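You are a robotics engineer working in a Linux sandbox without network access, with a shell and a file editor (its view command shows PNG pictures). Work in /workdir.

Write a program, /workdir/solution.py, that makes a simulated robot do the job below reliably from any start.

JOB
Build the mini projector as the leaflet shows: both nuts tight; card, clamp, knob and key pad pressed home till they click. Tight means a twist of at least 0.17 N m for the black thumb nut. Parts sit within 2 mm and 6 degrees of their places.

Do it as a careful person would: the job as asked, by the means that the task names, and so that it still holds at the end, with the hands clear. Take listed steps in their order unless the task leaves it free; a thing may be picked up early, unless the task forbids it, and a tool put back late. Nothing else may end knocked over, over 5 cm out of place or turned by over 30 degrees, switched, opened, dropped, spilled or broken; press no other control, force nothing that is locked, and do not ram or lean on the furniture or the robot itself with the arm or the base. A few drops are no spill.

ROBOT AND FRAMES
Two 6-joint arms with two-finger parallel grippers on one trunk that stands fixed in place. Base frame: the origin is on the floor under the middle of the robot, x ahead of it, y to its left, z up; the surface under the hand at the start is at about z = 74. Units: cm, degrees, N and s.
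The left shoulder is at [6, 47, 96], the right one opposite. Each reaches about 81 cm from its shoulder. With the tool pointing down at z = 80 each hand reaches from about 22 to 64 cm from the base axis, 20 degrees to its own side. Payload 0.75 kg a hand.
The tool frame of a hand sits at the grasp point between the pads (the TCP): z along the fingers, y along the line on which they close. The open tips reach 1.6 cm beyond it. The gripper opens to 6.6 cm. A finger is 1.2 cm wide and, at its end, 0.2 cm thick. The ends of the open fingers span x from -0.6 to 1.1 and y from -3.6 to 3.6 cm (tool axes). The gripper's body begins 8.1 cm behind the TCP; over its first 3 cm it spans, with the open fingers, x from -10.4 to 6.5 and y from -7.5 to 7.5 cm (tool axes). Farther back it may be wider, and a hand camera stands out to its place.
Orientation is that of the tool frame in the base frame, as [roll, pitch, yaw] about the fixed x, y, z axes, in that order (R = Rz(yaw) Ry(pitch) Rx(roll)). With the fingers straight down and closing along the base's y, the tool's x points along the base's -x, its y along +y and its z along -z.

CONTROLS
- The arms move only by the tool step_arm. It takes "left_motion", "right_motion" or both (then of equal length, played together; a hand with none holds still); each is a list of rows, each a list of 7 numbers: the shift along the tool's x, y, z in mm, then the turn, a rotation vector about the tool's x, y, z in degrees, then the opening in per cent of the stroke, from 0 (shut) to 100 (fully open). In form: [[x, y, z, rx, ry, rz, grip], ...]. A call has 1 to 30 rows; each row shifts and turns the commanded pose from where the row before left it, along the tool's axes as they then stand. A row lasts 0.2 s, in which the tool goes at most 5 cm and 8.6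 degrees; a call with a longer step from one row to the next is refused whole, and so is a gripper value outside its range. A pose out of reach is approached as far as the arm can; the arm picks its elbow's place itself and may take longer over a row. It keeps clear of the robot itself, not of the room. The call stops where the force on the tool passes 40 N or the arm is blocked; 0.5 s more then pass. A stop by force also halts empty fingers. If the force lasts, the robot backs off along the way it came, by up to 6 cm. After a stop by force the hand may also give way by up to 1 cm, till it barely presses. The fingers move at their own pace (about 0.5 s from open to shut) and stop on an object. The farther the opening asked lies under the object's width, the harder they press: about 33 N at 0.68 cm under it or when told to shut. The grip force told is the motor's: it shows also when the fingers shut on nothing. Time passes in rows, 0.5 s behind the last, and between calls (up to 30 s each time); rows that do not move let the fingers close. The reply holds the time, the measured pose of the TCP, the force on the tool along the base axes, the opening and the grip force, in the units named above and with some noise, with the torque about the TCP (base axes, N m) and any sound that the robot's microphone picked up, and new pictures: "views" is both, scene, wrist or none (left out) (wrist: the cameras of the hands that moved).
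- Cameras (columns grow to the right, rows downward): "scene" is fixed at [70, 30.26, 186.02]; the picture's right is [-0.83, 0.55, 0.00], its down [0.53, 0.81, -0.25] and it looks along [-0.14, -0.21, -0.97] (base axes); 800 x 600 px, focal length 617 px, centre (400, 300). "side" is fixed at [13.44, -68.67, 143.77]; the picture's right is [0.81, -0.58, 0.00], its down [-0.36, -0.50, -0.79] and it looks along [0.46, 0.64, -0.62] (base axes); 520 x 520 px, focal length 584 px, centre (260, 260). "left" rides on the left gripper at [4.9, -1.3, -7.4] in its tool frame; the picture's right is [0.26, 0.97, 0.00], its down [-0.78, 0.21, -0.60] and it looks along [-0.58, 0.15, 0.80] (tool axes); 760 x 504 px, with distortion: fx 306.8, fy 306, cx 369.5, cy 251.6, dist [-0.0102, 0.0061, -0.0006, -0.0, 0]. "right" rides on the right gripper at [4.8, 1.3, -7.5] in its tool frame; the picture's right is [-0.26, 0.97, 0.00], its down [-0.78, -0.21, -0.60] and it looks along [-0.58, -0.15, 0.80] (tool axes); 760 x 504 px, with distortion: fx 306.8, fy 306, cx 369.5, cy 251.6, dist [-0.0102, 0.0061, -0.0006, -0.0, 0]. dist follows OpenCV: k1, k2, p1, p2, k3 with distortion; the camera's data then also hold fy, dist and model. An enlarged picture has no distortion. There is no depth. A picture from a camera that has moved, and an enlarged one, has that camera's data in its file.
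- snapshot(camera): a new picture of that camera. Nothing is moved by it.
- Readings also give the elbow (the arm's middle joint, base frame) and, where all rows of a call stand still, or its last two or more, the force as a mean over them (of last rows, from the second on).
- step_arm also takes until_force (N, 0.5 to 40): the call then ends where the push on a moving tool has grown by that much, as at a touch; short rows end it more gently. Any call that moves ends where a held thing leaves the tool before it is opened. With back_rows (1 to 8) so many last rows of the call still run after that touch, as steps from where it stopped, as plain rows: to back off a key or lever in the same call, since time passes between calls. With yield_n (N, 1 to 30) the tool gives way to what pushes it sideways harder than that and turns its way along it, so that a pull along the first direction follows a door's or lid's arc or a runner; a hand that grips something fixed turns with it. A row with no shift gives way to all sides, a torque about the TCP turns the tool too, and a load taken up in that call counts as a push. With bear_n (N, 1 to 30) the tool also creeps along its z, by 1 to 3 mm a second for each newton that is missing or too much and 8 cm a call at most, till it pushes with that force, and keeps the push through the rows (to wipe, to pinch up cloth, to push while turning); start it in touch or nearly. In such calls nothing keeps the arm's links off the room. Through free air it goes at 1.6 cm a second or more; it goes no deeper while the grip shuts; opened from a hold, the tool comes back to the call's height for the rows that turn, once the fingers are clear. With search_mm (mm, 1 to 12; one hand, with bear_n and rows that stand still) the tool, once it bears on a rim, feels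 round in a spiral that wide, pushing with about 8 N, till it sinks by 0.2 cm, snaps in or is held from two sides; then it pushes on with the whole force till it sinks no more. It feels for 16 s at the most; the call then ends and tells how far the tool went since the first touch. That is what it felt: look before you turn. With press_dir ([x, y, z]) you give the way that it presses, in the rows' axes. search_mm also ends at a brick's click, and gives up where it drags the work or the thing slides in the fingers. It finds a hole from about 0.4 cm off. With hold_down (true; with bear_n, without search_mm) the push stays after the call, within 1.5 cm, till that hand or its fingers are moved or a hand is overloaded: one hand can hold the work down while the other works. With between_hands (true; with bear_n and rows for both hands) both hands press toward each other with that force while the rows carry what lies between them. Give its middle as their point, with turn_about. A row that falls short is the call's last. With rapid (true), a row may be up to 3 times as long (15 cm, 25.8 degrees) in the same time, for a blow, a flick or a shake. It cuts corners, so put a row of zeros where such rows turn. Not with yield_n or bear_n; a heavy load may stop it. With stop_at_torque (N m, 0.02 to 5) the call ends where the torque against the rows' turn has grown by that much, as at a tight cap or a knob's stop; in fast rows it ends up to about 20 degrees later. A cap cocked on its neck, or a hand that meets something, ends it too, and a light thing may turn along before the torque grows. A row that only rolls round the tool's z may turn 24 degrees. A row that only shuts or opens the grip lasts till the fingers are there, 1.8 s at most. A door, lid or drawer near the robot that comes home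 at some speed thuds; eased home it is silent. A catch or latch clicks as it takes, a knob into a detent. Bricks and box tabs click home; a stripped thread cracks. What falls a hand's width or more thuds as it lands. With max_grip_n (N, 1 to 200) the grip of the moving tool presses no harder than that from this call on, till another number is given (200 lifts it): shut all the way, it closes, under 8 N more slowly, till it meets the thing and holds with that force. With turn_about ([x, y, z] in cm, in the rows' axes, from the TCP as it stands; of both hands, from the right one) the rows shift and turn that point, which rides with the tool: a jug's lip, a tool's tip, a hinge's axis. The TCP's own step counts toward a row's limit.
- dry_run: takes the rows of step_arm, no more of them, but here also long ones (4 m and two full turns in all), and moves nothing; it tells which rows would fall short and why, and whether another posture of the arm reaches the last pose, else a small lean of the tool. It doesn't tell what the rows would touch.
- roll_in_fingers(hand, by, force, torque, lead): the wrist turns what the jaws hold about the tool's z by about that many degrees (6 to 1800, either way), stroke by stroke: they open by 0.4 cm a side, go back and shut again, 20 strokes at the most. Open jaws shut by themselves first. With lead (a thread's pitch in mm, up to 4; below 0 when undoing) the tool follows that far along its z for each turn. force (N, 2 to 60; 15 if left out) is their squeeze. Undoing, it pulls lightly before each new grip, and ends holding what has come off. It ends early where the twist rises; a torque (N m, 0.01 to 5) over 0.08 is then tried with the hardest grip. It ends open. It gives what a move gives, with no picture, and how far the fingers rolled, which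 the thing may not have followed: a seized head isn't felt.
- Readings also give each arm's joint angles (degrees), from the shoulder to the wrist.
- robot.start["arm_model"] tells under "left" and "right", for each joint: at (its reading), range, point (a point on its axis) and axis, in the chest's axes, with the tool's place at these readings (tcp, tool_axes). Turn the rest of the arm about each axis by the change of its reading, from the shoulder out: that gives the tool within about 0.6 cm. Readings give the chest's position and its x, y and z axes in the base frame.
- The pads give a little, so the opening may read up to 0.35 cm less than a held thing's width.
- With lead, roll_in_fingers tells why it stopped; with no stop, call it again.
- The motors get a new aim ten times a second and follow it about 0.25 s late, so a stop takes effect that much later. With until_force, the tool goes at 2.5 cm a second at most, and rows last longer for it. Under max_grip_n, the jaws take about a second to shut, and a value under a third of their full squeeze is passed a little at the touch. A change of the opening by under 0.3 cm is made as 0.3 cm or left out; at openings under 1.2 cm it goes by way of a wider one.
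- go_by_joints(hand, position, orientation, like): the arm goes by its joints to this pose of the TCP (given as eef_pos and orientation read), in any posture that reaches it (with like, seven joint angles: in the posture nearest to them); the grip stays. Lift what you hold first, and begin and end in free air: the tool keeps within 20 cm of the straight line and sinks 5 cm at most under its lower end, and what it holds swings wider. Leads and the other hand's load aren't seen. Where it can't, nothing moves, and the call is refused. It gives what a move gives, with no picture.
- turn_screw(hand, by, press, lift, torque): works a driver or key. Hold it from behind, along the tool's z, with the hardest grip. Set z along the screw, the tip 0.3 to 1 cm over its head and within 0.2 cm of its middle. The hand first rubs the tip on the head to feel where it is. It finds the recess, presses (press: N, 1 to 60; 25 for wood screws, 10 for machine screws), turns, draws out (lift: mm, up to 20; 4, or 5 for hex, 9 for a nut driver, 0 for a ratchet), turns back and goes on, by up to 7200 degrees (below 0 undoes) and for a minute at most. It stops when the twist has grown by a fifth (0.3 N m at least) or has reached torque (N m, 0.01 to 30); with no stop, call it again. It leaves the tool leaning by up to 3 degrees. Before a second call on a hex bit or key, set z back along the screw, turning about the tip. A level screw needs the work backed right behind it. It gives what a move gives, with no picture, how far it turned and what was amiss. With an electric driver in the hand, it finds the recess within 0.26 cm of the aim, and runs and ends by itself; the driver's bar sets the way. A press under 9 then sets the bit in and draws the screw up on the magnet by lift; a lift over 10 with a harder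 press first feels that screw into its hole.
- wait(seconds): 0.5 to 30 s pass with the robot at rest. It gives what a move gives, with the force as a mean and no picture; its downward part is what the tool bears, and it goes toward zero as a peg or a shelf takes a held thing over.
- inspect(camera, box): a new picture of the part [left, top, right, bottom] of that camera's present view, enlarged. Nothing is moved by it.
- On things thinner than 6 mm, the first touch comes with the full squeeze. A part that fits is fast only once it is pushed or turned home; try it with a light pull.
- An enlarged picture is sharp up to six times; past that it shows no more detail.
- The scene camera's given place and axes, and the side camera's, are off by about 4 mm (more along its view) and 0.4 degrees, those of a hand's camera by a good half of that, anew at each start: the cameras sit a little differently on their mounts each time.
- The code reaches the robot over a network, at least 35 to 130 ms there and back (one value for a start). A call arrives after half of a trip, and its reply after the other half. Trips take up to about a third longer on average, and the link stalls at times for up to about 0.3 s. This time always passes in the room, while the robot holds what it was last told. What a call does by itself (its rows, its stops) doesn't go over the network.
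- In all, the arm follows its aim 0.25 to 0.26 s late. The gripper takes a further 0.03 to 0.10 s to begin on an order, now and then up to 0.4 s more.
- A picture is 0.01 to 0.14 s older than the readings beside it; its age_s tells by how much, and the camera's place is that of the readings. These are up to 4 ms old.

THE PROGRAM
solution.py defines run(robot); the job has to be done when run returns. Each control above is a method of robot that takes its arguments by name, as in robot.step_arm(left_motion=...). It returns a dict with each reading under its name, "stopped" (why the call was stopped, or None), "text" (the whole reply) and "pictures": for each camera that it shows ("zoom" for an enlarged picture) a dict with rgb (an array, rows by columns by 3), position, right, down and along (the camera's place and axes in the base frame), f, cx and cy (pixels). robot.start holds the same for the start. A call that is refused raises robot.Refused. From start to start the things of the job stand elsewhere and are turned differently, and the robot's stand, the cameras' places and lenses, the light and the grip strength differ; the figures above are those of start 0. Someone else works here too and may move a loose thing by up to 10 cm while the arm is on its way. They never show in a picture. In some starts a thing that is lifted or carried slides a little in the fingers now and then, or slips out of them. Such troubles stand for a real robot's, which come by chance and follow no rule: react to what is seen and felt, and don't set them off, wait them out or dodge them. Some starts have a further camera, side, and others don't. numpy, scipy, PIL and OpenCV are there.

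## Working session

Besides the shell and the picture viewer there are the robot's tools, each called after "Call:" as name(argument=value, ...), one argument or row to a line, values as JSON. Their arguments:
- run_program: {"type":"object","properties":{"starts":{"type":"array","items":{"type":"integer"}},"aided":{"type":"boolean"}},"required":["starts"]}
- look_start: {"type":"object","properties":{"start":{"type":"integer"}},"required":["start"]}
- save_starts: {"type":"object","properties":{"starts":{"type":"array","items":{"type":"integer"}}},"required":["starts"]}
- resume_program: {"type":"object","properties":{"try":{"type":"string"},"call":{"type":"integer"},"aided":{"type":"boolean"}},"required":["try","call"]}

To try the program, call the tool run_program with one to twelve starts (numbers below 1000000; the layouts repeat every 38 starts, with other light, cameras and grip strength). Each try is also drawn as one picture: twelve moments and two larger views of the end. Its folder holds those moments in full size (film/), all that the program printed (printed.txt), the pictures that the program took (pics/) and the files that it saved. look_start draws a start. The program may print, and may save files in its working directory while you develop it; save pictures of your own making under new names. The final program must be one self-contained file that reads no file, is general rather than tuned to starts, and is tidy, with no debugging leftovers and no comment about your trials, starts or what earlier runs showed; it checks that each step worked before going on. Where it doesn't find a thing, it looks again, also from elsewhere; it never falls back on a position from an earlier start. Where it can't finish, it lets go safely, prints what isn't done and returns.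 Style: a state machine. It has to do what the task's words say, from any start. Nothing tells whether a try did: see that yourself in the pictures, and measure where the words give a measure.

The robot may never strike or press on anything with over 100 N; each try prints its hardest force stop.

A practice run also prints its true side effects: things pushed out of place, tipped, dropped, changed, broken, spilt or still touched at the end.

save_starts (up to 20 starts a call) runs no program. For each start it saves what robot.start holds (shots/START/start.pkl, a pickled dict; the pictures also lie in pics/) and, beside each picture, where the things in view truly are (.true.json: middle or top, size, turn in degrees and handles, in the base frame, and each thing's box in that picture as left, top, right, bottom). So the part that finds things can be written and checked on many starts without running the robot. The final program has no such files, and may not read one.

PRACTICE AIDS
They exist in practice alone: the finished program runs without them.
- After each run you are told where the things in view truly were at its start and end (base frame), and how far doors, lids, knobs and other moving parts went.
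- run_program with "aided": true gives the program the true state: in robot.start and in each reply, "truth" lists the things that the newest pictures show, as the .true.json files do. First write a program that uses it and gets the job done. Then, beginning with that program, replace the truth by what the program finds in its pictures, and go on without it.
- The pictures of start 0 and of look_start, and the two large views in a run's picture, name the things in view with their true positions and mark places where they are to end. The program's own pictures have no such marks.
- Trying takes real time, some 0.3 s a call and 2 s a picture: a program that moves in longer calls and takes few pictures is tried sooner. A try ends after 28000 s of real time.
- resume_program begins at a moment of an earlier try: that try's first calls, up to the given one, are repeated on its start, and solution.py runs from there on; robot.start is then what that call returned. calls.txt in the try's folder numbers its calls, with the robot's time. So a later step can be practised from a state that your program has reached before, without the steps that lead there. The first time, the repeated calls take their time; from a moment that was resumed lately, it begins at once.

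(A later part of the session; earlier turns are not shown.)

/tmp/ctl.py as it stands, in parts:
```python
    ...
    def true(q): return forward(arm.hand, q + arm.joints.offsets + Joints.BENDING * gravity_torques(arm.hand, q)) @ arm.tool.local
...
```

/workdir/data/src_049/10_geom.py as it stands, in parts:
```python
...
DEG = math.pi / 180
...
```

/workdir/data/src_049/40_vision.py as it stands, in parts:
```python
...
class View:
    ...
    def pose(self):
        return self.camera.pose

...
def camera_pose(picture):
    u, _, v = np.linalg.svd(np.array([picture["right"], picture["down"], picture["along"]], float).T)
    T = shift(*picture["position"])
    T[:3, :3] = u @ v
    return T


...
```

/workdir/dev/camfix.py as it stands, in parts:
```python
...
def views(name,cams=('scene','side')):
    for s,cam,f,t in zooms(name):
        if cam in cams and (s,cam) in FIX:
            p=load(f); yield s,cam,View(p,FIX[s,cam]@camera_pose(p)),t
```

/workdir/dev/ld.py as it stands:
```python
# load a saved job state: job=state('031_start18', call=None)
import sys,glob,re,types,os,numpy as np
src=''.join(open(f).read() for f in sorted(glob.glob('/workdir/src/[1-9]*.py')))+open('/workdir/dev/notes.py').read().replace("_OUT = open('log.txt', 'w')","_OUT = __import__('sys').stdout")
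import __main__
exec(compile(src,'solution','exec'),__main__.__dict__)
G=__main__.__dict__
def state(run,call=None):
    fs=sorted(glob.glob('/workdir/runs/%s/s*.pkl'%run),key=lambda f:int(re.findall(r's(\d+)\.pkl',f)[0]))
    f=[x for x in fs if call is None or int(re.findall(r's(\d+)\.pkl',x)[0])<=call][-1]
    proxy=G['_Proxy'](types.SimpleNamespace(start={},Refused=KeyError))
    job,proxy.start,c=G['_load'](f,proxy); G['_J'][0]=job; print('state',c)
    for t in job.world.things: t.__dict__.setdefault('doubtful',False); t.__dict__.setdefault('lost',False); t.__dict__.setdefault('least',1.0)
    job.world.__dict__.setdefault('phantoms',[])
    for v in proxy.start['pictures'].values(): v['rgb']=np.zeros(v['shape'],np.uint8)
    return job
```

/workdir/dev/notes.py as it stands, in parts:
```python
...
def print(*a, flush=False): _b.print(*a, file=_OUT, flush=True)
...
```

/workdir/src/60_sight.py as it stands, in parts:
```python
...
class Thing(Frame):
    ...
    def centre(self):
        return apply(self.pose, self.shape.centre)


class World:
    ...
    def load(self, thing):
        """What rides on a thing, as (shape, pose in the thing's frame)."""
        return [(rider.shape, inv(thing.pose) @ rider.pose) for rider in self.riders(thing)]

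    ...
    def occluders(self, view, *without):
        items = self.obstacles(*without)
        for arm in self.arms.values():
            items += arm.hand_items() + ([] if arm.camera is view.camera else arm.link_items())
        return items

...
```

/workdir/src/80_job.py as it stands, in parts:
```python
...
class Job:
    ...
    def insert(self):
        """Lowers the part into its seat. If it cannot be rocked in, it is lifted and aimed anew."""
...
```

```bash
cd /workdir; sed -n 1,135p runs/050_start224/log.txt | cut -c1-220; ls runs/050_start224/*.pkl | head -30; cat dev/notes.py | head -120
```

```text
SURVEY t=0 cpu=0 c0
   enter leaflet 0.30 [62.6 5.8] 3
   enter cover 0.54 [46.2 -31.2] 93
   enter rack 0.52 [43.8 30.7] -105
   enter chassis 0.51 [48.7 7.0] 24
   enter cradle 0.68 [39.9 -15.7] 90
   enter stand 0.63 [26.7 20.0] 88
   enter lamp 0.61 [56.5 45.8] 114
   enter clamp 0.60 [27.1 1.1] 57
   enter keypad 0.59 [27.9 -8.6] 89
   enter knob 0.50 [28.2 -34.5] -3
   enter funnel 0.47 [55.0 36.9] -39
   enter board 0.44 [31.1 12.2] 77
   enter speaker 0.44 [27.6 29.1] 23
   enter nut 0.42 [34.7 -8.5] 4
   enter nut 0.39 [35.0 -44.2] 18
   enter fan 0.33 [30.2 41.5] 111
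   enter lens 0.32 [45.8 -10.4] -163
CHOOSE t=6 cpu=45 c39
EXAMINE t=6 cpu=45 c39
CALIBRATE t=6 cpu=45 c39
   fingers 0.59 [0.12 0.04 -0.43]
   see #1 cover 0.58 d=[15.4 -22.6 2.0] [-3.3 -2.6 1.5] err [8 -10 2]
   fingers 0.62 [0.01 0.00 -0.02]
   see #2 cover 0.55 d=[-0.7 -0.9 -1.0] [-0.5 0.6 -0.0] err [-10 10 -1]
   fingers 0.66 [-0.00 0.01 -0.01]
   see #3 cover 0.64 d=[1.1 -0.1 -0.8] [-0.1 -0.0 -0.1] err [-7 12 -0]
CHOOSE t=66 cpu=46 c45
EXAMINE t=66 cpu=46 c45
   RIVALS #4 lens r0:0.53 r0:0.22 [46.0 -9.1 75.4] | tilt 1 true 0 [47.2, -10.3, 75.8]
   RIVALS #5 lens r0:0.45 r0:0.20 [45.9 -9.0 75.3] | tilt 3 true 0 [47.2, -10.3, 75.8]
CHOOSE t=79 cpu=54 c49
   bench 46.5 -> 5.7
   plan clamp right w4.8 lean0->(32,-22)0
APPROACH t=79 cpu=55 c49
   see #6 clamp 0.52 d=[-6.2 0.6 -3.1] [-0.6 -0.0 -0.1] err [-14 7 -3]
   audit chassis 925 of 6464
   see #7 chassis 0.66 d=[-14.5 -21.9 -5.7] [-0.1 0.3 0.0] err [-13 1 -5]
approach: the chassis has been moved
RECOVER t=87 cpu=56 c53
CHOOSE t=90 cpu=56 c55
   plan board left w2.0 lean0->(52,24)0
CALIBRATE t=100 cpu=56 c57
   fingers 0.59 [0.06 -0.27 0.10]
   see #8 rack 0.55 d=[-4.3 -19.3 2.3] [-2.6 1.9 0.8] 
   see #9 chassis 0.49 d=[4.1 8.5 -2.8] [-0.1 1.2 0.0] err [-4 11 -2]
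   fingers 0.57 [-0.01 0.01 0.01]
   see #10 rack 0.49 d=[-1.2 -0.1 -0.9] [0.0 0.2 -0.1] 
   see #11 chassis 0.52 d=[0.8 1.1 0.6] [-0.3 0.2 -0.4] err [-1 11 1]
   fingers 0.68 [-0.00 0.01 -0.01]
   see #12 rack 0.58 d=[1.5 -0.2 0.9] [0.2 0.2 -0.2] 
CHOOSE t=115 cpu=57 c64
   plan board left w2.0 lean0->(52,24)0
APPROACH t=115 cpu=57 c64
   see #13 board 0.65 d=[9.6 8.7 0.7] [0.1 0.1 -0.2] err [8 9 1]
   audit board 53 of 291
   see #14 board 0.52 d=[-12.0 -12.1 -5.7] [-0.0 -0.1 0.2] err [-4 -4 -6]
   audit lens 82 of 418
   see #15 lens 0.40 d=[7.7 -13.8 -1.3] [0.5 0.2 -1.0] err [-5 -1 -1]
approach: the board has been moved
RECOVER t=119 cpu=58 c69
CHOOSE t=122 cpu=58 c71
   plan board left w2.0 lean0->(52,24)0
APPROACH t=122 cpu=58 c71
   see #16 board 0.61 d=[8.7 8.3 0.5] [-0.0 0.5 -0.1] err [7 7 0]
   audit board 32 of 291
   see #17 board 0.45 d=[-9.8 -10.1 -4.3] [0.1 -0.1 0.1] err [-3 -4 -4]
approach: the board has been moved
RECOVER t=130 cpu=59 c76
CHOOSE t=133 cpu=59 c78
   plan board left w1.6 lean0->(56,24)0
APPROACH t=133 cpu=59 c78
   see #18 board 0.55 d=[7.9 7.2 0.3] [0.1 0.2 -0.1] err [7 6 0]
   audit board 33 of 309
   see #19 board 0.46 d=[-9.5 -9.4 -4.9] [0.1 -0.1 0.2] err [-3 -4 -5]
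approach: the board has been moved
RECOVER t=137 cpu=59 c82
CHOOSE t=140 cpu=59 c84
   plan board left w1.6 lean0->(56,24)0
APPROACH t=140 cpu=60 c84
   see #20 board 0.59 d=[6.5 7.5 -0.0] [0.1 0.2 -0.0] err [6 6 -0]
   turns board [0.62 0.15 0.24 0.09]
GRASP t=148 cpu=60 c88
   servo [-0.8 -0.8 -1.3]
   see #21 board 0.62 d=[0.2 -0.7 0.1] [0.0 0.1 -0.1] err [6 4 0]
   servo [0.6 -0.3 2.1] [-0.4 0.5 -1.1]
   grip 1.48 of 1.60 f=29.4
LIFT t=155 cpu=60 c93
CARRY t=157 cpu=60 c94
   see #22 board 0.51 d=[0.3 0.4 -0.1] [-0.7 -0.5 0.3] err [6 4 -1]
SET_DOWN t=165 cpu=61 c98
   servo [-0.9 0.8 -2.1] [-0.9 0.6 -1.3] [0.0 -0.0 -2.0]
RELEASE t=169 cpu=61 c101
CHOOSE t=173 cpu=61 c103
   plan clamp right w4.8 lean0->(32,-22)0
APPROACH t=180 cpu=61 c105
   TRUTH c108 green main board [32.1 11.8 75.0] -> [55.4 23.6 75.0] tilt 0 yaw -90.0
   see #23 clamp 0.57 d=[-0.7 1.0 -1.1] [0.4 -0.4 0.1] err [-1 1 -1]
   audit board 100 of 464
   see #24 board 0.40 d=[-9.0 -12.0 -6.5] [0.0 -0.0 -0.3] err [-3 -8 -7]
approach: the board has been moved
RECOVER t=189 cpu=62 c110
CHOOSE t=192 cpu=62 c112
   plan clamp left w4.8 lean0->(36,34)0
APPROACH t=201 cpu=62 c114
   see #25 clamp 0.55 d=[8.5 5.2 1.4] [-0.3 -0.1 0.2] err [8 5 1]
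   turns clamp [0.58 0.44 0.33 0.37]
GRASP t=211 cpu=62 c118
   servo [-0.7 0.1 0.2]
   see #26 clamp 0.58 d=[-0.0 -0.5 0.7] [0.2 -0.1 -0.0] err [7 4 1]
   servo [0.6 -1.1 1.0] [1.3 -1.7 2.8] [0.4 1.7 1.1]
   grip 4.73 of 4.80 f=27.7
LIFT t=218 cpu=62 c124
CARRY t=220 cpu=63 c125
   see #27 clamp 0.52 d=[-0.2 -0.2 0.2] [-0.1 -0.1 -0.7] err [6 4 -2]
SET_DOWN t=226 cpu=63 c128
   servo [2.2 -0.4 2.1] [3.5 -0.7 1.3] [3.5 -0.8 -1.6]
RELEASE t=230 cpu=63 c131
CHOOSE t=234 cpu=63 c133
   plan chassis left w0.8 lean12->(36,2)12
APPROACH t=234 cpu=63 c133
   TRUTH c136 yellow lens clamp [30.3 -0.4 74.6] -> [35.0 35.8 74.6] tilt 90 yaw -179.0
   see #28 chassis 0.69 d=[3.1 -1.0 0.4] [-0.1 -0.0 0.1] err [7 5 1]
   audit clamp 14 of 89
   see #29 clamp 0.63 d=[-5.6 -11.4 -6.8] [-0.2 -0.5 0.5] err [1 -8 -7]
approach: the clamp has been moved
RECOVER t=245 cpu=64 c138
CHOOSE t=248 cpu=64 c140
   plan chassis left w0.8 lean25->(36,2)25
APPROACH t=248 cpu=64 c140
   see #30 chassis 0.72 d=[0.2 0.0 0.2] [0.1 0.1 0.2] err [8 5 1]
   turns chassis [0.70 0.29]
GRASP t=256 cpu=64 c144
   servo [-4.1 1.3 -2.3]
   see #31 chassis 0.73 d=[0.4 -0.3 -0.3] [-0.0 0.0 -0.0] err [8 5 0]
runs/050_start224/log.pkl
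runs/050_start224/s103.pkl
runs/050_start224/s112.pkl
runs/050_start224/s133.pkl
runs/050_start224/s140.pkl
runs/050_start224/s159.pkl
runs/050_start224/s165.pkl
runs/050_start224/s171.pkl
runs/050_start224/s195.pkl
runs/050_start224/s220.pkl
runs/050_start224/s242.pkl
runs/050_start224/s264.pkl
runs/050_start224/s286.pkl
runs/050_start224/s308.pkl
runs/050_start224/s330.pkl
runs/050_start224/s352.pkl
runs/050_start224/s375.pkl
runs/050_start224/s39.pkl
runs/050_start224/s398.pkl
runs/050_start224/s421.pkl
runs/050_start224/s447.pkl
runs/050_start224/s45.pkl
runs/050_start224/s466.pkl
runs/050_start224/s473.pkl
runs/050_start224/s49.pkl
runs/050_start224/s497.pkl
runs/050_start224/s511.pkl
runs/050_start224/s516.pkl
runs/050_start224/s520.pkl
runs/050_start224/s547.pkl


import pickle, io, os, time as _t, traceback
_N = [0]; _J = [None]; _SERVO = []; _T0 = _t.process_time(); _LOG = []; _VIEWS = []; _CALLS = [0]; _TRUTH = [[]]
_TN = dict(chassis='chassis', lamp='lamp', funnel='funnel', fan='fan', board='board', speaker='speaker', lens='projector lens', cover='cover', card='card', clamp='clamp', nut='nut', mirror='mirror', knob='knob', keypad='key', projector='#')
_TN.update({'white plate': 'grooved', 'orange plate': 'orange', 'blue plate': 'blue'})
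import builtins as _b
_OUT = open('log.txt', 'w')
def print(*a, flush=False): _b.print(*a, file=_OUT, flush=True)
def _f(v, n=2): return '[' + ' '.join('%.*f' % (n, x) for x in np.ravel(v)) + ']'
Arm.force = property(lambda s: np.array(s.reply.get(s.hand + '_mean force', s.reply[s.hand + '_contact_force'])))
def _opt(name, default=None): return globals().get('DEV_' + name, default)
class _Proxy:
    def __init__(s, robot, start=None): s._r = robot; s.start = start or robot.start; s.Refused = robot.Refused
    def __getattr__(s, name):
        f = getattr(s._r, name)
        def call(**k):
            r = f(**k); _CALLS[0] += 1
            if 'truth' in r and r.get('pictures'): _TRUTH[0] = r['truth']; _moved(r['truth'])
            if name not in ('inspect', 'snapshot'):
                _LOG.append((_CALLS[0], name, k, {a: b for a, b in r.items() if a not in ('pictures', 'truth')}))
                extra = [l for l in r['text'].split('\n') if not l.startswith(('left_', 'right_', 'clock', 'chest', 'left joints', 'right joints', 'stops so far'))]
                if extra and name != 'go_by_joints': print('   TEXT c%d' % _CALLS[0], ' | '.join(extra)[:500])
            return r
        return call
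def _true(t):
    c = [np.array(x['centre']) for x in _TRUTH[0] if _TN.get(t.name, '#') in x['name']]
    return min(c, key=lambda p: np.linalg.norm(p - t.centre)) if c else None
def _ref(s):
    for n, k in KINDS.items():
        if k.shape is s: return n
    for n in ('PALM', 'PLATFORM', 'UPPER_LINK', 'FORE_LINK'):
        if globals()[n] is s: return n
    return ('jaws', round(2 * np.abs(s.solids[0].points[:, 1]).min(), 2))
def _shot(tag, view, shape, pose):
    _N[0] += 1
    im = (255 * (view.rgb / 255.) ** 0.7).astype(np.uint8); w = _J[0].world
    others = [(s, T) for s, T in w.occluders(view) if s is not shape or gap(T, pose)[0] > 1.5]
    for u in Outline(view, shape, pose, others, 900).uv: cv2.circle(im, (int(round(u[0])), int(round(u[1]))), 1, (255, 0, 0) if 'card' not in tag else (0, 255, 255), -1)
    cv2.putText(im, '%d %s' % (_N[0], tag), (5, 22), 0, 0.8, (255, 255, 0), 2)
    cv2.imwrite('o%03d.jpg' % _N[0], im[..., ::-1]); return _N[0]
class _P(pickle.Pickler):
    def persistent_id(s, o):
        if isinstance(o, _Proxy): return ('robot',)
        if isinstance(o, type) and globals().get(o.__name__) is o: return ('g', o.__name__)
        if isinstance(o, Kind): return ('k', [n for n, k in KINDS.items() if k is o][0])
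        if isinstance(o, Shape) and _ref(o) in KINDS: return ('s', _ref(o))
        if isinstance(o, Step): return ('t', [i for i, x in enumerate(LEAFLET_STEPS) if x is o][0])
def _load(path, proxy):
    class U(pickle.Unpickler):
        def persistent_load(s, p): return {'robot': lambda: proxy, 'g': lambda: globals()[p[1]], 'k': lambda: KINDS[p[1]], 's': lambda: KINDS[p[1]].shape, 't': lambda: LEAFLET_STEPS[p[1]]}[p[0]]()
    return U(open(path, 'rb')).load()
def _flush():
    pickle.dump(_LOG, open('log.pkl', 'wb')); pickle.dump(_VIEWS, open('views.pkl', 'wb'))
def _keep(n, t, v, F):
    if _opt('VIEWS'):
        w = _J[0].world; same = [x for x in _VIEWS if x['id'] == id(v) and x['call'] == _CALLS[0]]
        _VIEWS.append(dict(n=n, id=id(v), call=_CALLS[0], jpg=same[0]['jpg'] if same else cv2.imencode('.jpg', v.rgb, [1, 94, cv2.IMWRITE_JPEG_SAMPLING_FACTOR, 0x111111])[1], f=v.f, centre=v.centre, camera=v.pose, name=t.name, pose=t.pose,
                       parent=type(t.parent).__name__, doubt=w.doubt(v.camera, t, t.shape) if hasattr(v.camera, 'sway') else None, fit=F.pose, merit=F.merit, truth=_TRUTH[0], others=[(_ref(s), T) for s, T in w.occluders(v, t)], riders=[(x.name, inv(t.pose) @ x.pose) for x in w.riders(t)]))
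_LAST = {}
def _moved(truth):
    job = _J[0]
    for x in truth:
        c = np.array(x['centre']); old = _LAST.setdefault(x['name'], [])
        if old and min(np.linalg.norm(c - o) for o in old) > 0.45 and not (job and job.holding and _TN.get(job.thing.name, '#') in x['name']):
            print('   TRUTH c%d %s %s -> %s tilt %s yaw %s' % (_CALLS[0], x['name'], _f(min(old, key=lambda o: np.linalg.norm(c - o)), 1), _f(c, 1), x.get('tilt'), x.get('yaw')))
    for name in {x['name'] for x in truth}:
        if not (job and job.holding and _TN.get(job.thing.name, '#') in name): _LAST[name] = [np.array(x['centre']) for x in truth if x['name'] == name] + (_LAST[name][:3] if 'groov' in name else [])
def note(kind, *a):
    if kind != 'servo' and _SERVO: print('   servo', ' '.join(_SERVO)); _SERVO.clear()
    if kind == 'state':
        job = _J[0] = a[0]
        print('%s t=%.0f cpu=%.0f c%d' % (a[1].upper(), max(x.reply['clock'] for x in job.arms.values()), _t.process_time() - _T0, _CALLS[0]), flush=True)
        if a[1] == 'choose' and _opt('SAVE'):
            st = job.robot.start; st = dict(st, pictures={k: dict(v, rgb=np.broadcast_to(np.uint8(0), v['rgb'].shape)) for k, v in st['pictures'].items()})
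            for v in st['pictures'].values(): v['shape'] = v.pop('rgb').shape
            for x in job.arms.values(): x.reply = {k: v for k, v in x.reply.items() if k != 'pictures'}
            _P(open('s%d.pkl' % _CALLS[0], 'wb')).dump((job, st, _CALLS[0]))
        if a[1] == 'choose': _flush()
        if job.troubles > _opt('TROUBLES', 99) or _CALLS[0] > _opt('CALLS', 1600) or (job.steps and job.steps[0].name == _opt('UNTIL')): raise SystemExit
    elif kind == 'measure':
        t, v, F = a; d = offset(t.shape, t.pose, F.pose); w = _J[0].world; tr = _true(t)
        n = _shot('%s %.2f' % (t.name, F.merit), v, t.shape, F.pose)
        print('   see #%d %s %.2f d=%s %s' % (n, t.name, F.merit, _f(d[:3] * 10, 1), _f(d[3:] / DEG, 1)), '' if tr is None else 'err ' + _f(10 * (apply(F.pose, t.shape.centre) - tr), 0))
        _keep(n, t, v, F)
    elif kind == 'rivals':
        t, v, R = a; tr = [x for x in _TRUTH[0] if _TN.get(t.name, '#') in x['name']]; tr = min(tr, key=lambda x: np.linalg.norm(np.array(x['centre']) - t.centre), default={})
        n = _shot('%s rivals' % t.name, v, t.shape, R[0][1].pose if R else t.pose); _keep(n, t, v, R[0][1] if R else Fit(t.pose))
        if _VIEWS: _VIEWS[-1]['rivals'] = [(m, f.pose) for m, f in R]
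        print('   RIVALS #%d %s' % (n, t.name), ' '.join('r%d:%.2f' % (t.kind.rest_near(f.pose)[0], m) for m, f in R[:4]), _f(apply(R[0][1].pose, t.shape.centre), 1) if R else '', '| tilt %.0f true' % (math.acos(np.clip(R[0][1].pose[2, 2], -1, 1)) / DEG if R else -1), tr.get('tilt'), tr.get('centre'))
    elif kind == 'fingers': print('   fingers %.2f' % a[2].merit, _f(to_twist(inv(a[0].pose) @ a[2].pose)[:3]))
    elif kind == 'enter': print('   enter %s %.2f' % (a[0], a[3]), _f(a[2].pose[:2, 3], 1), round(heading(a[2].pose)))
    elif kind == 'bench': print('   bench %.1f -> %.1f' % a)
    elif kind == 'servo': _SERVO.append(_f(a[1] * 10, 1))
    elif kind == 'plan':
        print('   plan', a[0].thing.name, ' + '.join('%s w%.1f%s lean%.0f->(%.0f,%.0f)%.0f' % (l.hand, l.grip.width, '~' if l.grip.span > l.grip.width else '', math.acos(min(1, -(a[0].thing.pose @ l.grip.pose)[2, 2])) / DEG, *l.goal[:2, 3], math.acos(min(1, -(l.goal @ l.grip.pose)[2, 2])) / DEG) for l in a[1]))
    elif kind == 'grip': print('   grip %.2f of %.2f f=%s' % (a[0].arm.opening, a[0].leg.grip.width, a[0].arm.reply[a[0].arm.hand + '_gripper_force']))
    elif kind == 'descend': print('   DOWN h %.2f of %.2f xy%s F%s %s' % (a[1], a[2], _f(a[3][:2] * 10, 1), _f(a[0].arm.force, 0), 'RIM' if a[1] > a[2] - 0.25 else ''))
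    elif kind == 'rock': print('   ROCK%d h %.2f -> %.2f xy%s F%s %s' % (a[1], a[2], a[0].height(), _f(a[0].arm.miss(a[0].goal(), a[0].thing.local[:3, 3])[:2] * 10, 1), _f(a[0].arm.force, 0), 'CLICK' if 'snap' in a[0].arm.heard else ''))
    elif kind == 'audit':
        print('   audit %s %d of %d' % (a[0].name, a[1], a[2]))
    elif kind == 'stroke': x = a[0].arm; print('   stroke %.2f twist %.2f z %.2f q6 %.0f open %.2f f %s F%s' % (a[1], x.twist, x.pose[2, 3], x.joints.read[5], x.opening, x.reply[x.hand + '_gripper_force'], _f(x.force, 0)), _f(apply(inv(x.pose) @ a[0].host.pose, a[0].step.seat[:3, 3])), (a[2] or '')[30:70])
    elif kind == 'press': print('   press %d h %.2f F%s %s' % (a[1], a[2], _f(a[0].arm.force, 0), 'CLICK' if 'snap' in a[0].arm.heard else ''))
    elif kind == 'verify':
        c, v, snug, loose, bare = a; t = c.thing; best = copy.copy(c.rivals[0] if c.rivals else snug); H = t.host.pose; best.pose = H @ best.pose
        e = offset(t.shape, H @ c.seat, best.pose); n = _shot('%s %.2f' % (t.name, best.merit), v, t.shape, best.pose); _keep(n, t, v, best)
        print('   VERIFY #%d %s snug %.2f loose %.2f lead %+.3f %s %s' % (n, t.name, snug.merit, loose.merit, c.lead, _f(e[:3] * 10, 1), _f(e[3:] / DEG, 1)), 'bare %.2f' % bare)
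    elif kind == 'seated':
        t = a[0].thing; c = [x for x in _TRUTH[0] if 'chassis' in x['name']]; tr = _true(t)
        if c and tr is not None:
            C = shift(*c[0]['centre'][:2], TABLE) @ turn(2, c[0]['yaw']); e = apply(inv(C), tr) - apply(inv(a[0].chassis.pose), t.centre)
            print('   SEATED %s %s%s' % (t.name, _f(e * 10, 1), ' OFF' if np.abs(e).max() > 0.2 else ''))
    elif kind != 'guess': print('   ' + kind, *[_f(x) if isinstance(x, np.ndarray) else '%.2f' % x if isinstance(x, float) else x for x in a])
def run(robot):
    proxy = _Proxy(robot)
    try:
        if _opt('RESUME'):
            job, proxy.start, _CALLS[0] = _load('/workdir/runs/' + _opt('RESUME'), proxy)
            for v in proxy.start['pictures'].values(): v['rgb'] = np.zeros(v['shape'], np.uint8)
            for t in job.world.things: t.__dict__.setdefault('sought', False); t.__dict__.setdefault('doubtful', False); t.__dict__.setdefault('lost', not t.found); t.__dict__.setdefault('least', 1.0)
```

```bash
cd /workdir; sed -n 300,405p src/80_job.py
```

```text
            legs = self.planner.to_table(self.chassis, self.bench[None], np.zeros(1))[1]
        if not legs and self.fumbles < 4:
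            self.step, legs = None, self.planner.aside(self.thing)[1]
        return legs

    # -- taking

    def approach(self):
        """Goes to where the camera sees the part from close by, and checks that the plan still holds."""
        arm, thing, grip = self.arm, self.thing, self.leg.grip
        arm.grip = min(FULL_OPENING, grip.span + 0.1 + self.leg.spare)
        pose = thing.pose @ grip.pose @ shift(z=-7.5)
        pose = raised(pose, max(0.0, TRAVEL_HEIGHT - apply(pose, HAND_CORNERS)[:, 2].min()))
        if strain(arm.hand, pose) > 20 or clearance(PALM, pose, self.world.obstacles()) < 0.8:
            pose = raised(thing.pose @ grip.pose, lift_for(thing.shape, thing.pose))
        self.travel(arm, pose)
        before = thing.pose
        view, gone = self.look(thing, WIDE)
        if gone:
            self.lose(gone)
        self.audit()
        distance, angle = gap(before, thing.pose)
        flipped = not thing.parent and self.world.turned_round(view, thing)
        return self.choose if flipped or distance > 2 or angle > 10 else self.grasp

    def grasp(self):
        """Looks once more from just above the part, sinks round it and shuts the fingers."""
        arm, thing, grip = self.arm, self.thing, self.leg.grip
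        pose = thing.pose @ grip.pose
        up = way_out(pose)
        clear = ((apply(thing.pose, thing.shape.vertices) - apply(pose, PINCH)) @ up).max()
        gate = raised(pose, clear, up)
        above = raised(gate, max(2 * RUN_IN, min(lift_for(thing.shape, thing.pose) - clear, arm.pose[2, 3] - gate[2, 3])), up)
        arm.line_up(gate, line(arm.pose, above) * (gap(arm.pose, above)[0] > 1.5) + line(above, raised(gate, 2 * RUN_IN, up)), up=up)
        if self.look(thing, NARROW, 0.21)[1] or gap(pose, thing.pose @ grip.pose)[0] > 0.6:
            raise Trouble("the %s has moved" % thing.name)
        pose = thing.pose @ grip.pose
        arm.creep(raised(pose, clear, up), 0.4, 0.5)
        arm.creep(raised(pose, clear, up), -clear, 0.3, until_force=15)
        for _ in range(3):
            if np.linalg.norm(arm.miss(pose)[:2]) > 0.25 or not -0.12 < arm.miss(pose)[2] < 0.25:
                arm.settle(pose)
        if np.linalg.norm(arm.miss(pose)) > 0.45:
            raise Trouble("the fingers do not get down to the " + thing.name)
        arm.set_grip(grip.width - 0.9, max_grip_n=200)
        note("grip", self)
        if not max(grip.width - 0.45, 0.15) < arm.opening < grip.span + 0.25:
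            raise Trouble("the fingers did not close on the " + thing.name)
        turned = np.clip((grip.span - arm.opening - 0.1) / (grip.span - grip.width), 0, 1) if grip.span > grip.width else 1.0
        thing.attach(arm.tool, arm.pose @ squared(inv(arm.pose) @ thing.pose, grip, turned), IN_HAND * (9 if grip.span > grip.width else 1))
        thing.grip, thing.least, self.fumbles = grip, 1.0, 0
        return self.lift

    def lift(self):
        """Lifts the part. Where the chassis is too far out for the shoulder, it is first slid in."""
        arm, thing = self.arm, self.thing
        excess = arm.shoulder_torque(CHASSIS_WEIGHT) - SHOULDER_LIMIT
        if thing is self.chassis and excess > 0:
            arm.glide(line(arm.pose, drawn_in(arm.hand, raised(arm.pose, 0.3), 1.0 + 5 * excess), 0.6))
        self.rise(arm)
        if self.leg.grip.span > self.leg.grip.width or thing.kind.large:
            self.check_hold(self.world.view(arm.hand, thing.centre, thing.shape.radius + 2))
        return self.carry

    def fingers_full(self):
        return self.arm.opening > max(self.thing.grip.width - 0.55, 0.12)

    def check_hold(self, view, lead=1.18):
        if not self.fingers_full():
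            raise Trouble("the %s has left the fingers" % self.thing.name)
        if not self.world.measure(view, self.thing, NARROW + ((0.8, 30),), 0.16, lead):
            raise Trouble("the %s does not show in the fingers" % self.thing.name)

    # -- placing

    def goal(self):
        """The tool pose that would put the held part in its place."""
        goal = self.leg.goal
        if self.seating:
            goal = min((self.host.pose @ self.step.seat @ twin for twin in self.thing.kind.twins), key=lambda T: gap(T, goal)[1])
        return goal @ inv(self.thing.local)

    def close_view(self):
        return self.world.view(self.arm.hand, self.thing.centre, 12 if self.thing.kind.large else 6.5)

    def sight(self, host_in_view=True, lead=1.18):
        """One picture for both the held part and the place it goes to."""
        view = self.close_view()
        self.check_hold(view, lead)
        if self.seating and host_in_view:
            self.sight_work(view)

    def sight_work(self, view):
        if not self.world.measure(view, self.chassis, NARROW):
            self.world.forget(self.chassis)
            raise Trouble("the %s is not where it was" % self.chassis.name)
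        if self.host is not self.chassis:
            self.world.measure(view, self.host, SNUG)

    def shown(self, pose):
        """How many of the chassis's edges the camera would see, from this tool pose, past the hand and its load."""
        arm, world, motion = self.arm, self.world, pose @ inv(self.arm.pose)
        view = View(self.robot.start["pictures"][arm.hand], types.SimpleNamespace(pose=pose @ arm.mount))
        others = [(shape, motion @ T) for shape, T in arm.hand_items() + [(self.thing.shape, self.thing.pose)]]
        others += world.obstacles(self.thing, self.chassis) + [(t.shape, t.pose) for t in world.riders(self.chassis)]
        return len(Outline(view, self.chassis.shape, self.chassis.pose, others, 400).uv)
```

```bash
cd /workdir; ls runs/050_start224 | grep -v "^o[0-9]\|^s[0-9]"; cat runs/050_start224/printed.txt | head -60 | cut -c1-250; cat > /tmp/a.py <<'E'
import sys; sys.path.insert(0,'/workdir/dev')
from ld import *
import pickle
V=pickle.load(open('/workdir/runs/050_start224/views.pkl','rb'))
tr=V[0]['truth']
for x in tr: print(x['name'],x['centre'],x.get('yaw'))
for c in (39,45,49,55,64,71,103):
    job=state('050_start224',c); w=job.world
    sc=w.cameras['scene']; print('scene',np.round(sc.pose[:3,3],2),np.round(np.sqrt(np.diag(w.belief.cov)[sc.slot])/np.r_[1,1,1,DEG,DEG,DEG],2))
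    print('  ',' '.join('%s%s'%(t.name,np.round(t.centre[:2],1)) for t in w.things if t.found and not t.parent))
E
export OMP_NUM_THREADS=1; python /tmp/a.py
```

```text
calls.txt
film
film.png
log.pkl
log.txt
pics
printed.txt
solution.py
views.pkl
projector chassis [48.6, 5.5, 77.5] 24.0
finned lamp block [57.6, 45.5, 76.2] 114.0
reflector funnel [56.1, 36.5, 76.2] -39.0
grooved lens plate [45.3, 35.3, 76.8] -105.0
orange heat filter [43.3, 27.5, 76.8] -105.0
blue picture panel [46.4, 39.1, 76.8] -105.0
grooved lens plate [42.2, 23.7, 76.8] -105.0
green framed mirror [44.3, 31.4, 76.8] -105.0
cooling fan [31.2, 41.2, 76.0] -69.0
green main board [32.1, 11.8, 75.0] 77.0
speaker [29.0, 29.0, 75.1] -158.0
projector lens [47.2, -10.3, 75.8] -163.0
white projector cover [45.6, -34.4, 77.4] 93.0
red driver card [28.0, 19.9, 75.8] -92.0
yellow lens clamp [30.3, -0.4, 74.6] 57.0
black thumb nut [36.0, -44.7, 74.6] 177.0
state 39
scene [ 68.91  55.95 164.16] [0.37 0.36 0.3  0.21 0.23 0.35]
   leaflet[69.2  4.8] cover[ 44.8 -33.2] chassis[48.9  8.1] rack[43.2 31.1] stand[27.1 20.4] cradle[ 40.  -15.2] board[31.3 12.5] speaker[28.1 29.4] funnel[55.1 37. ] lamp[56.5 45.8] fan[30.4 41.6] lens[46.2 -9.4] clamp[29.5  0.3] nut[35.  -7.9] keypad[27.9 -8.5] knob[ 28.4 -34. ] nut[ 35.3 -43.2]
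state 45
scene [ 68.91  55.94 164.16] [0.35 0.34 0.29 0.18 0.22 0.25]
   leaflet[69.2  4.7] cover[ 44.9 -33.2] chassis[48.9  8. ] rack[43.2 31. ] stand[27.1 20.3] cradle[ 40.1 -15.2] board[31.3 12.4] speaker[28.2 29.4] funnel[55.1 37. ] lamp[56.5 45.8] fan[30.4 41.5] lens[46.2 -9.5] clamp[29.5  0.3] nut[35.  -7.9] keypad[28.  -8.5] knob[ 28.4 -34. ] nut[ 35.3 -43.2]
state 49
scene [ 68.91  55.94 164.16] [0.35 0.34 0.29 0.18 0.22 0.25]
   leaflet[69.2  4.7] cover[ 44.9 -33.2] chassis[48.9  8. ] rack[43.2 31. ] stand[27.1 20.3] cradle[ 40.1 -15.2] board[31.3 12.4] speaker[28.2 29.4] funnel[55.1 37. ] lamp[56.5 45.8] fan[30.4 41.5] lens[45.9 -9. ] clamp[29.5  0.3] nut[35.  -7.9] keypad[28.  -8.5] knob[ 28.4 -34. ] nut[ 35.3 -43.2]
state 55
scene [ 68.83  55.87 164.29] [0.34 0.31 0.27 0.17 0.2  0.2 ]
   leaflet[69.1  4.5] cover[ 44.8 -33.6] chassis[47.5  5.9] rack[43.1 30.8] stand[27. 20.] cradle[ 39.9 -15.6] board[31.2 12.1] speaker[28.  29.1] funnel[54.9 36.7] lamp[56.4 45.6] fan[30.2 41.3] lens[45.9 -9. ] clamp[29.3 -0.1] nut[34.8 -8.3] keypad[27.8 -8.9] knob[ 28.2 -34.5] nut[ 35.2 -43.7]
state 64
scene [ 69.34  55.52 164.16] [0.3  0.29 0.27 0.16 0.18 0.16]
   leaflet[69.7  3.9] cover[ 45.1 -34.1] chassis[48.6  6.5] rack[43.9 30.4] stand[27.8 19.8] cradle[ 40.4 -16. ] board[31.9 11.9] speaker[28.9 28.9] funnel[55.8 36.2] lamp[57.3 45.1] fan[31.2 41. ] lens[45.9 -9. ] clamp[30.  -0.3] nut[35.4 -8.6] keypad[28.4 -9.1] knob[ 28.6 -34.7] nut[ 35.5 -44.1]
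state 71
scene [ 69.31  55.41 164.1 ] [0.3  0.29 0.27 0.16 0.18 0.15]
   leaflet[69.7  3.8] cover[ 45.1 -34.1] chassis[48.7  6.4] rack[44.  30.3] stand[27.9 19.8] cradle[ 40.5 -16. ] board[31.9 11.7] speaker[29.  28.8] funnel[55.9 36.2] lamp[57.4 45. ] fan[31.3 40.9] lens[ 46.6 -10.2] clamp[30.  -0.3] nut[35.5 -8.6] keypad[28.5 -9.1] knob[ 28.7 -34.7] nut[ 35.5 -44.1]
state 103
scene [ 69.32  55.2  164.04] [0.29 0.28 0.26 0.15 0.17 0.15]
   leaflet[69.8  3.6] cover[ 45.2 -34.3] chassis[48.9  6.1] rack[44.2 30. ] stand[28.2 19.6] cradle[ 40.6 -16.1] board[56. 24.] speaker[29.3 28.7] funnel[56.1 35.9] lamp[57.6 44.8] fan[31.6 40.8] lens[ 46.8 -10.4] clamp[30.2 -0.4] nut[35.7 -8.7] keypad[28.7 -9.2] knob[ 28.8 -34.8] nut[ 35.6 -44.2]
```

Call:
save_starts(
  starts=[224],
)

```text
shots/224: start.pkl, pics/000_scene.true.json, pics/000_right.true.json, pics/000_left.true.json, pics/000_side.true.json
```

```bash
cd /workdir; cat dev/t_survey.py; cat dev/ed.py; cat build.sh
```

```text
from fake import *
import lib,sys,time
NAMES={'projector chassis':'chassis','finned lamp block':'lamp','reflector funnel':'funnel','grooved lens plate':'white plate','orange heat filter':'orange plate','blue picture panel':'blue plate','green framed mirror':'mirror','cooling fan':'fan','green main board':'board','speaker':'speaker','projector lens':'lens','white projector cover':'cover','red driver card':'card','yellow lens clamp':'clamp','black thumb nut':'nut'}
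LOG=[]
lib.note=lambda *a:LOG.append(a[:2]+a[3:])
def check(w,s):
    out=[]
    for t in things(s):
        c=[x for x in w.things if x.name==NAMES[t['name']] and x.known]
        if not c: continue
        x=min(c,key=lambda x:np.linalg.norm(x.centre-t['centre'])); e=np.linalg.norm(x.centre-t['centre']); per=360/(len(x.kind.twins) if x.name!='lens' else 1)
        a=(heading(x.pose)-t['yaw']+per/2)%per-per/2
        if e>1.2 or (abs(a)>6 and x.name!='nut'): out.append('%s %.1f %.0f'%(x.name,e,a))
    return out
if __name__=='__main__':
  ims=[]
  for s in map(int,sys.argv[1].split(',')):
    r=Fake(s); w=World(r); LOG.clear()
    for h in HANDS: w.arms[h].follow(r.q[h])
    t=time.time(); w.discover('scene'); print(s,'%.1fs'%(time.time()-t),r.n,'missing',[t.name for t in w.missing()],'bad',check(w,s))
    print('  ',' '.join('%s %.2f'%(a[1],a[3]) for a in LOG if a[0]=='enter'))
    if len(sys.argv)>2:
        for a in LOG:
            if a[0]=='guess' and a[2].merit>.2: print('    ',a[1],a[2].pose[:2,3].round(0),round(heading(a[2].pose)),'%.2f %.2f %.2f'%(a[2].merit,a[3],a[4]))
    v=w.view('scene'); im=gam(v.rgb)
    for t in w.things:
        if t.known: overlay(v,t.shape,t.pose,im=im)
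    ims.append(im)
  sheet(ims,2)
def sub(path, old, new, count=1):
    path='/workdir/src/'+[f for f in __import__('os').listdir('/workdir/src') if f.startswith(str(path))][0] if isinstance(path,int) else path
    s=open(path).read()
    assert old in s, (path, old[:70])
    open(path,'w').write(s.replace(old,new,count))
def between(path, start, end, new):
    path='/workdir/src/'+[f for f in __import__('os').listdir('/workdir/src') if f.startswith(str(path))][0] if isinstance(path,int) else path
    s=open(path).read()
    a=s.index(start); b=s.index(end,a+1) if end else len(s)
    open(path,'w').write(s[:a]+new+s[b:])
#!/bin/bash
# build.sh            -> final solution (note(...) lines stripped)
# build.sh dev [code] -> with dev notes (and an extra line of code): DEV_TROUBLES, DEV_SAVE, DEV_VIEWS, DEV_RESUME, DEV_ONLY, DEV_UNTIL, DEV_HOOK
cd /workdir
if [ "$1" = dev ]; then cat src/[1-9]*.py dev/notes.py dev/hooks.py > solution.py; echo "$2" >> solution.py
else cat src/[1-9]*.py | grep -v '^\s*note(' > solution.py; fi
python -c "import ast;ast.parse(open('solution.py').read())" && wc -l solution.py
```

```bash
cd /workdir; python - <<'E'
import json
d=json.load(open('shots/224/pics/000_scene.true.json'))
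L=d if isinstance(d,list) else d.get('things',d)
for x in L: print(x.get('name'),x.get('centre'),x.get('yaw'))
E
ls runs/050_start224/pics | head -30; cat dev/sheet.py
```

```text
projector chassis [48.6, 5.5, 77.5] 24.0
finned lamp block [57.6, 45.5, 76.2] 114.0
reflector funnel [56.1, 36.5, 76.2] -39.0
grooved lens plate [45.3, 35.3, 76.8] -105.0
orange heat filter [43.3, 27.5, 76.8] -105.0
blue picture panel [46.4, 39.1, 76.8] -105.0
grooved lens plate [42.2, 23.7, 76.8] -105.0
green framed mirror [44.3, 31.4, 76.8] -105.0
cooling fan [31.2, 41.2, 76.0] -69.0
green main board [32.1, 11.8, 75.0] 77.0
speaker [29.0, 29.0, 75.1] -158.0
projector lens [47.2, -10.3, 75.8] -163.0
white projector cover [45.6, -34.4, 77.4] 93.0
red driver card [28.0, 19.9, 75.8] -92.0
yellow lens clamp [30.3, -0.4, 74.6] 57.0
black thumb nut [36.0, -44.7, 74.6] 177.0
000_left.json
000_left.png
000_right.json
000_right.png
000_scene.json
000_scene.png
000_side.json
000_side.png
004_zoom.json
004_zoom.png
005_zoom.json
005_zoom.png
006_zoom.json
006_zoom.png
007_zoom.json
007_zoom.png
008_zoom.json
008_zoom.png
010_zoom.json
010_zoom.png
011_zoom.json
011_zoom.png
012_zoom.json
012_zoom.png
013_zoom.json
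013_zoom.png
014_zoom.json
014_zoom.png
016_zoom.json
016_zoom.png
import sys,cv2,numpy as np
ims=[cv2.resize(cv2.imread('/workdir/runs/%s/o%03d.jpg'%(a.split(':')[0],int(n))),(456,302)) for a in sys.argv[1:] for n in a.split(':')[1].split(',')]
while len(ims)%3: ims.append(ims[0]*0)
cv2.imwrite('/tmp/s.png',np.vstack([np.hstack(ims[i:i+3]) for i in range(0,len(ims),3)]))
```

```bash
cd /workdir; cat > /tmp/a.py <<'E'
import sys; sys.path.insert(0,'/workdir/dev')
from ld import *
import json,cv2
job=state('050_start224',39); w=job.world
import glob
fs=sorted(glob.glob('/workdir/runs/050_start224/pics/*_zoom.json'))
for f in fs[:12]:
    d=json.load(open(f)); print(f[-13:],{k:(np.round(v,1) if not isinstance(v,str) else v) for k,v in d.items() if k in('f','cx','cy','position')})
ims=[]
for f in fs[:6]:
    d=json.load(open(f)); rgb=cv2.imread(f.replace('.json','.png'))[...,::-1].copy()
    pic=dict(d,rgb=rgb); v=G['View'](pic,w.cameras['scene']); im=(255*(rgb/255.)**.7).astype(np.uint8)
    for t in w.things:
        if t.known:
            for u in G['Outline'](v,t.shape,t.pose,w.occluders(v,t),900).uv: cv2.circle(im,(int(u[0]),int(u[1])),1,(255,0,0),-1)
    ims.append(cv2.resize(im,(600,450)))
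cv2.imwrite('/tmp/s.png',np.vstack([np.hstack(ims[:3]),np.hstack(ims[3:6])])[...,::-1])
E
export OMP_NUM_THREADS=1; python /tmp/a.py
```

```text
state 39
004_zoom.json {'position': array([ 68.9,  56. , 165.6]), 'f': np.float64(575.6), 'cx': np.float64(400.0), 'cy': np.float64(300.0)}
005_zoom.json {'position': array([ 68.9,  56. , 165.6]), 'f': np.float64(575.6), 'cx': np.float64(400.0), 'cy': np.float64(300.0)}
006_zoom.json {'position': array([ 68.9,  56. , 165.6]), 'f': np.float64(1864.2), 'cx': np.float64(1042.9), 'cy': np.float64(654.7)}
007_zoom.json {'position': array([ 68.9,  56. , 165.6]), 'f': np.float64(1606.3), 'cx': np.float64(676.3), 'cy': np.float64(220.5)}
008_zoom.json {'position': array([ 68.9,  56. , 165.6]), 'f': np.float64(1466.5), 'cx': np.float64(369.4), 'cy': np.float64(15.9)}
010_zoom.json {'position': array([ 68.9,  56. , 165.6]), 'f': np.float64(992.4), 'cx': np.float64(689.7), 'cy': np.float64(82.8)}
011_zoom.json {'position': array([ 68.9,  56. , 165.6]), 'f': np.float64(3453.5), 'cx': np.float64(1501.0), 'cy': np.float64(1218.0)}
012_zoom.json {'position': array([ 68.9,  56. , 165.6]), 'f': np.float64(3453.5), 'cx': np.float64(1201.0), 'cy': np.float64(1164.0)}
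013_zoom.json {'position': array([ 68.9,  56. , 165.6]), 'f': np.float64(3453.5), 'cx': np.float64(2209.0), 'cy': np.float64(1104.0)}
014_zoom.json {'position': array([ 68.9,  56. , 165.6]), 'f': np.float64(3453.5), 'cx': np.float64(2257.0), 'cy': np.float64(1080.0)}
016_zoom.json {'position': array([ 68.9,  56. , 165.6]), 'f': np.float64(3453.5), 'cx': np.float64(2353.0), 'cy': np.float64(1032.0)}
017_zoom.json {'position': array([ 68.9,  56. , 165.6]), 'f': np.float64(3453.5), 'cx': np.float64(2400.0), 'cy': np.float64(1008.0)}
```

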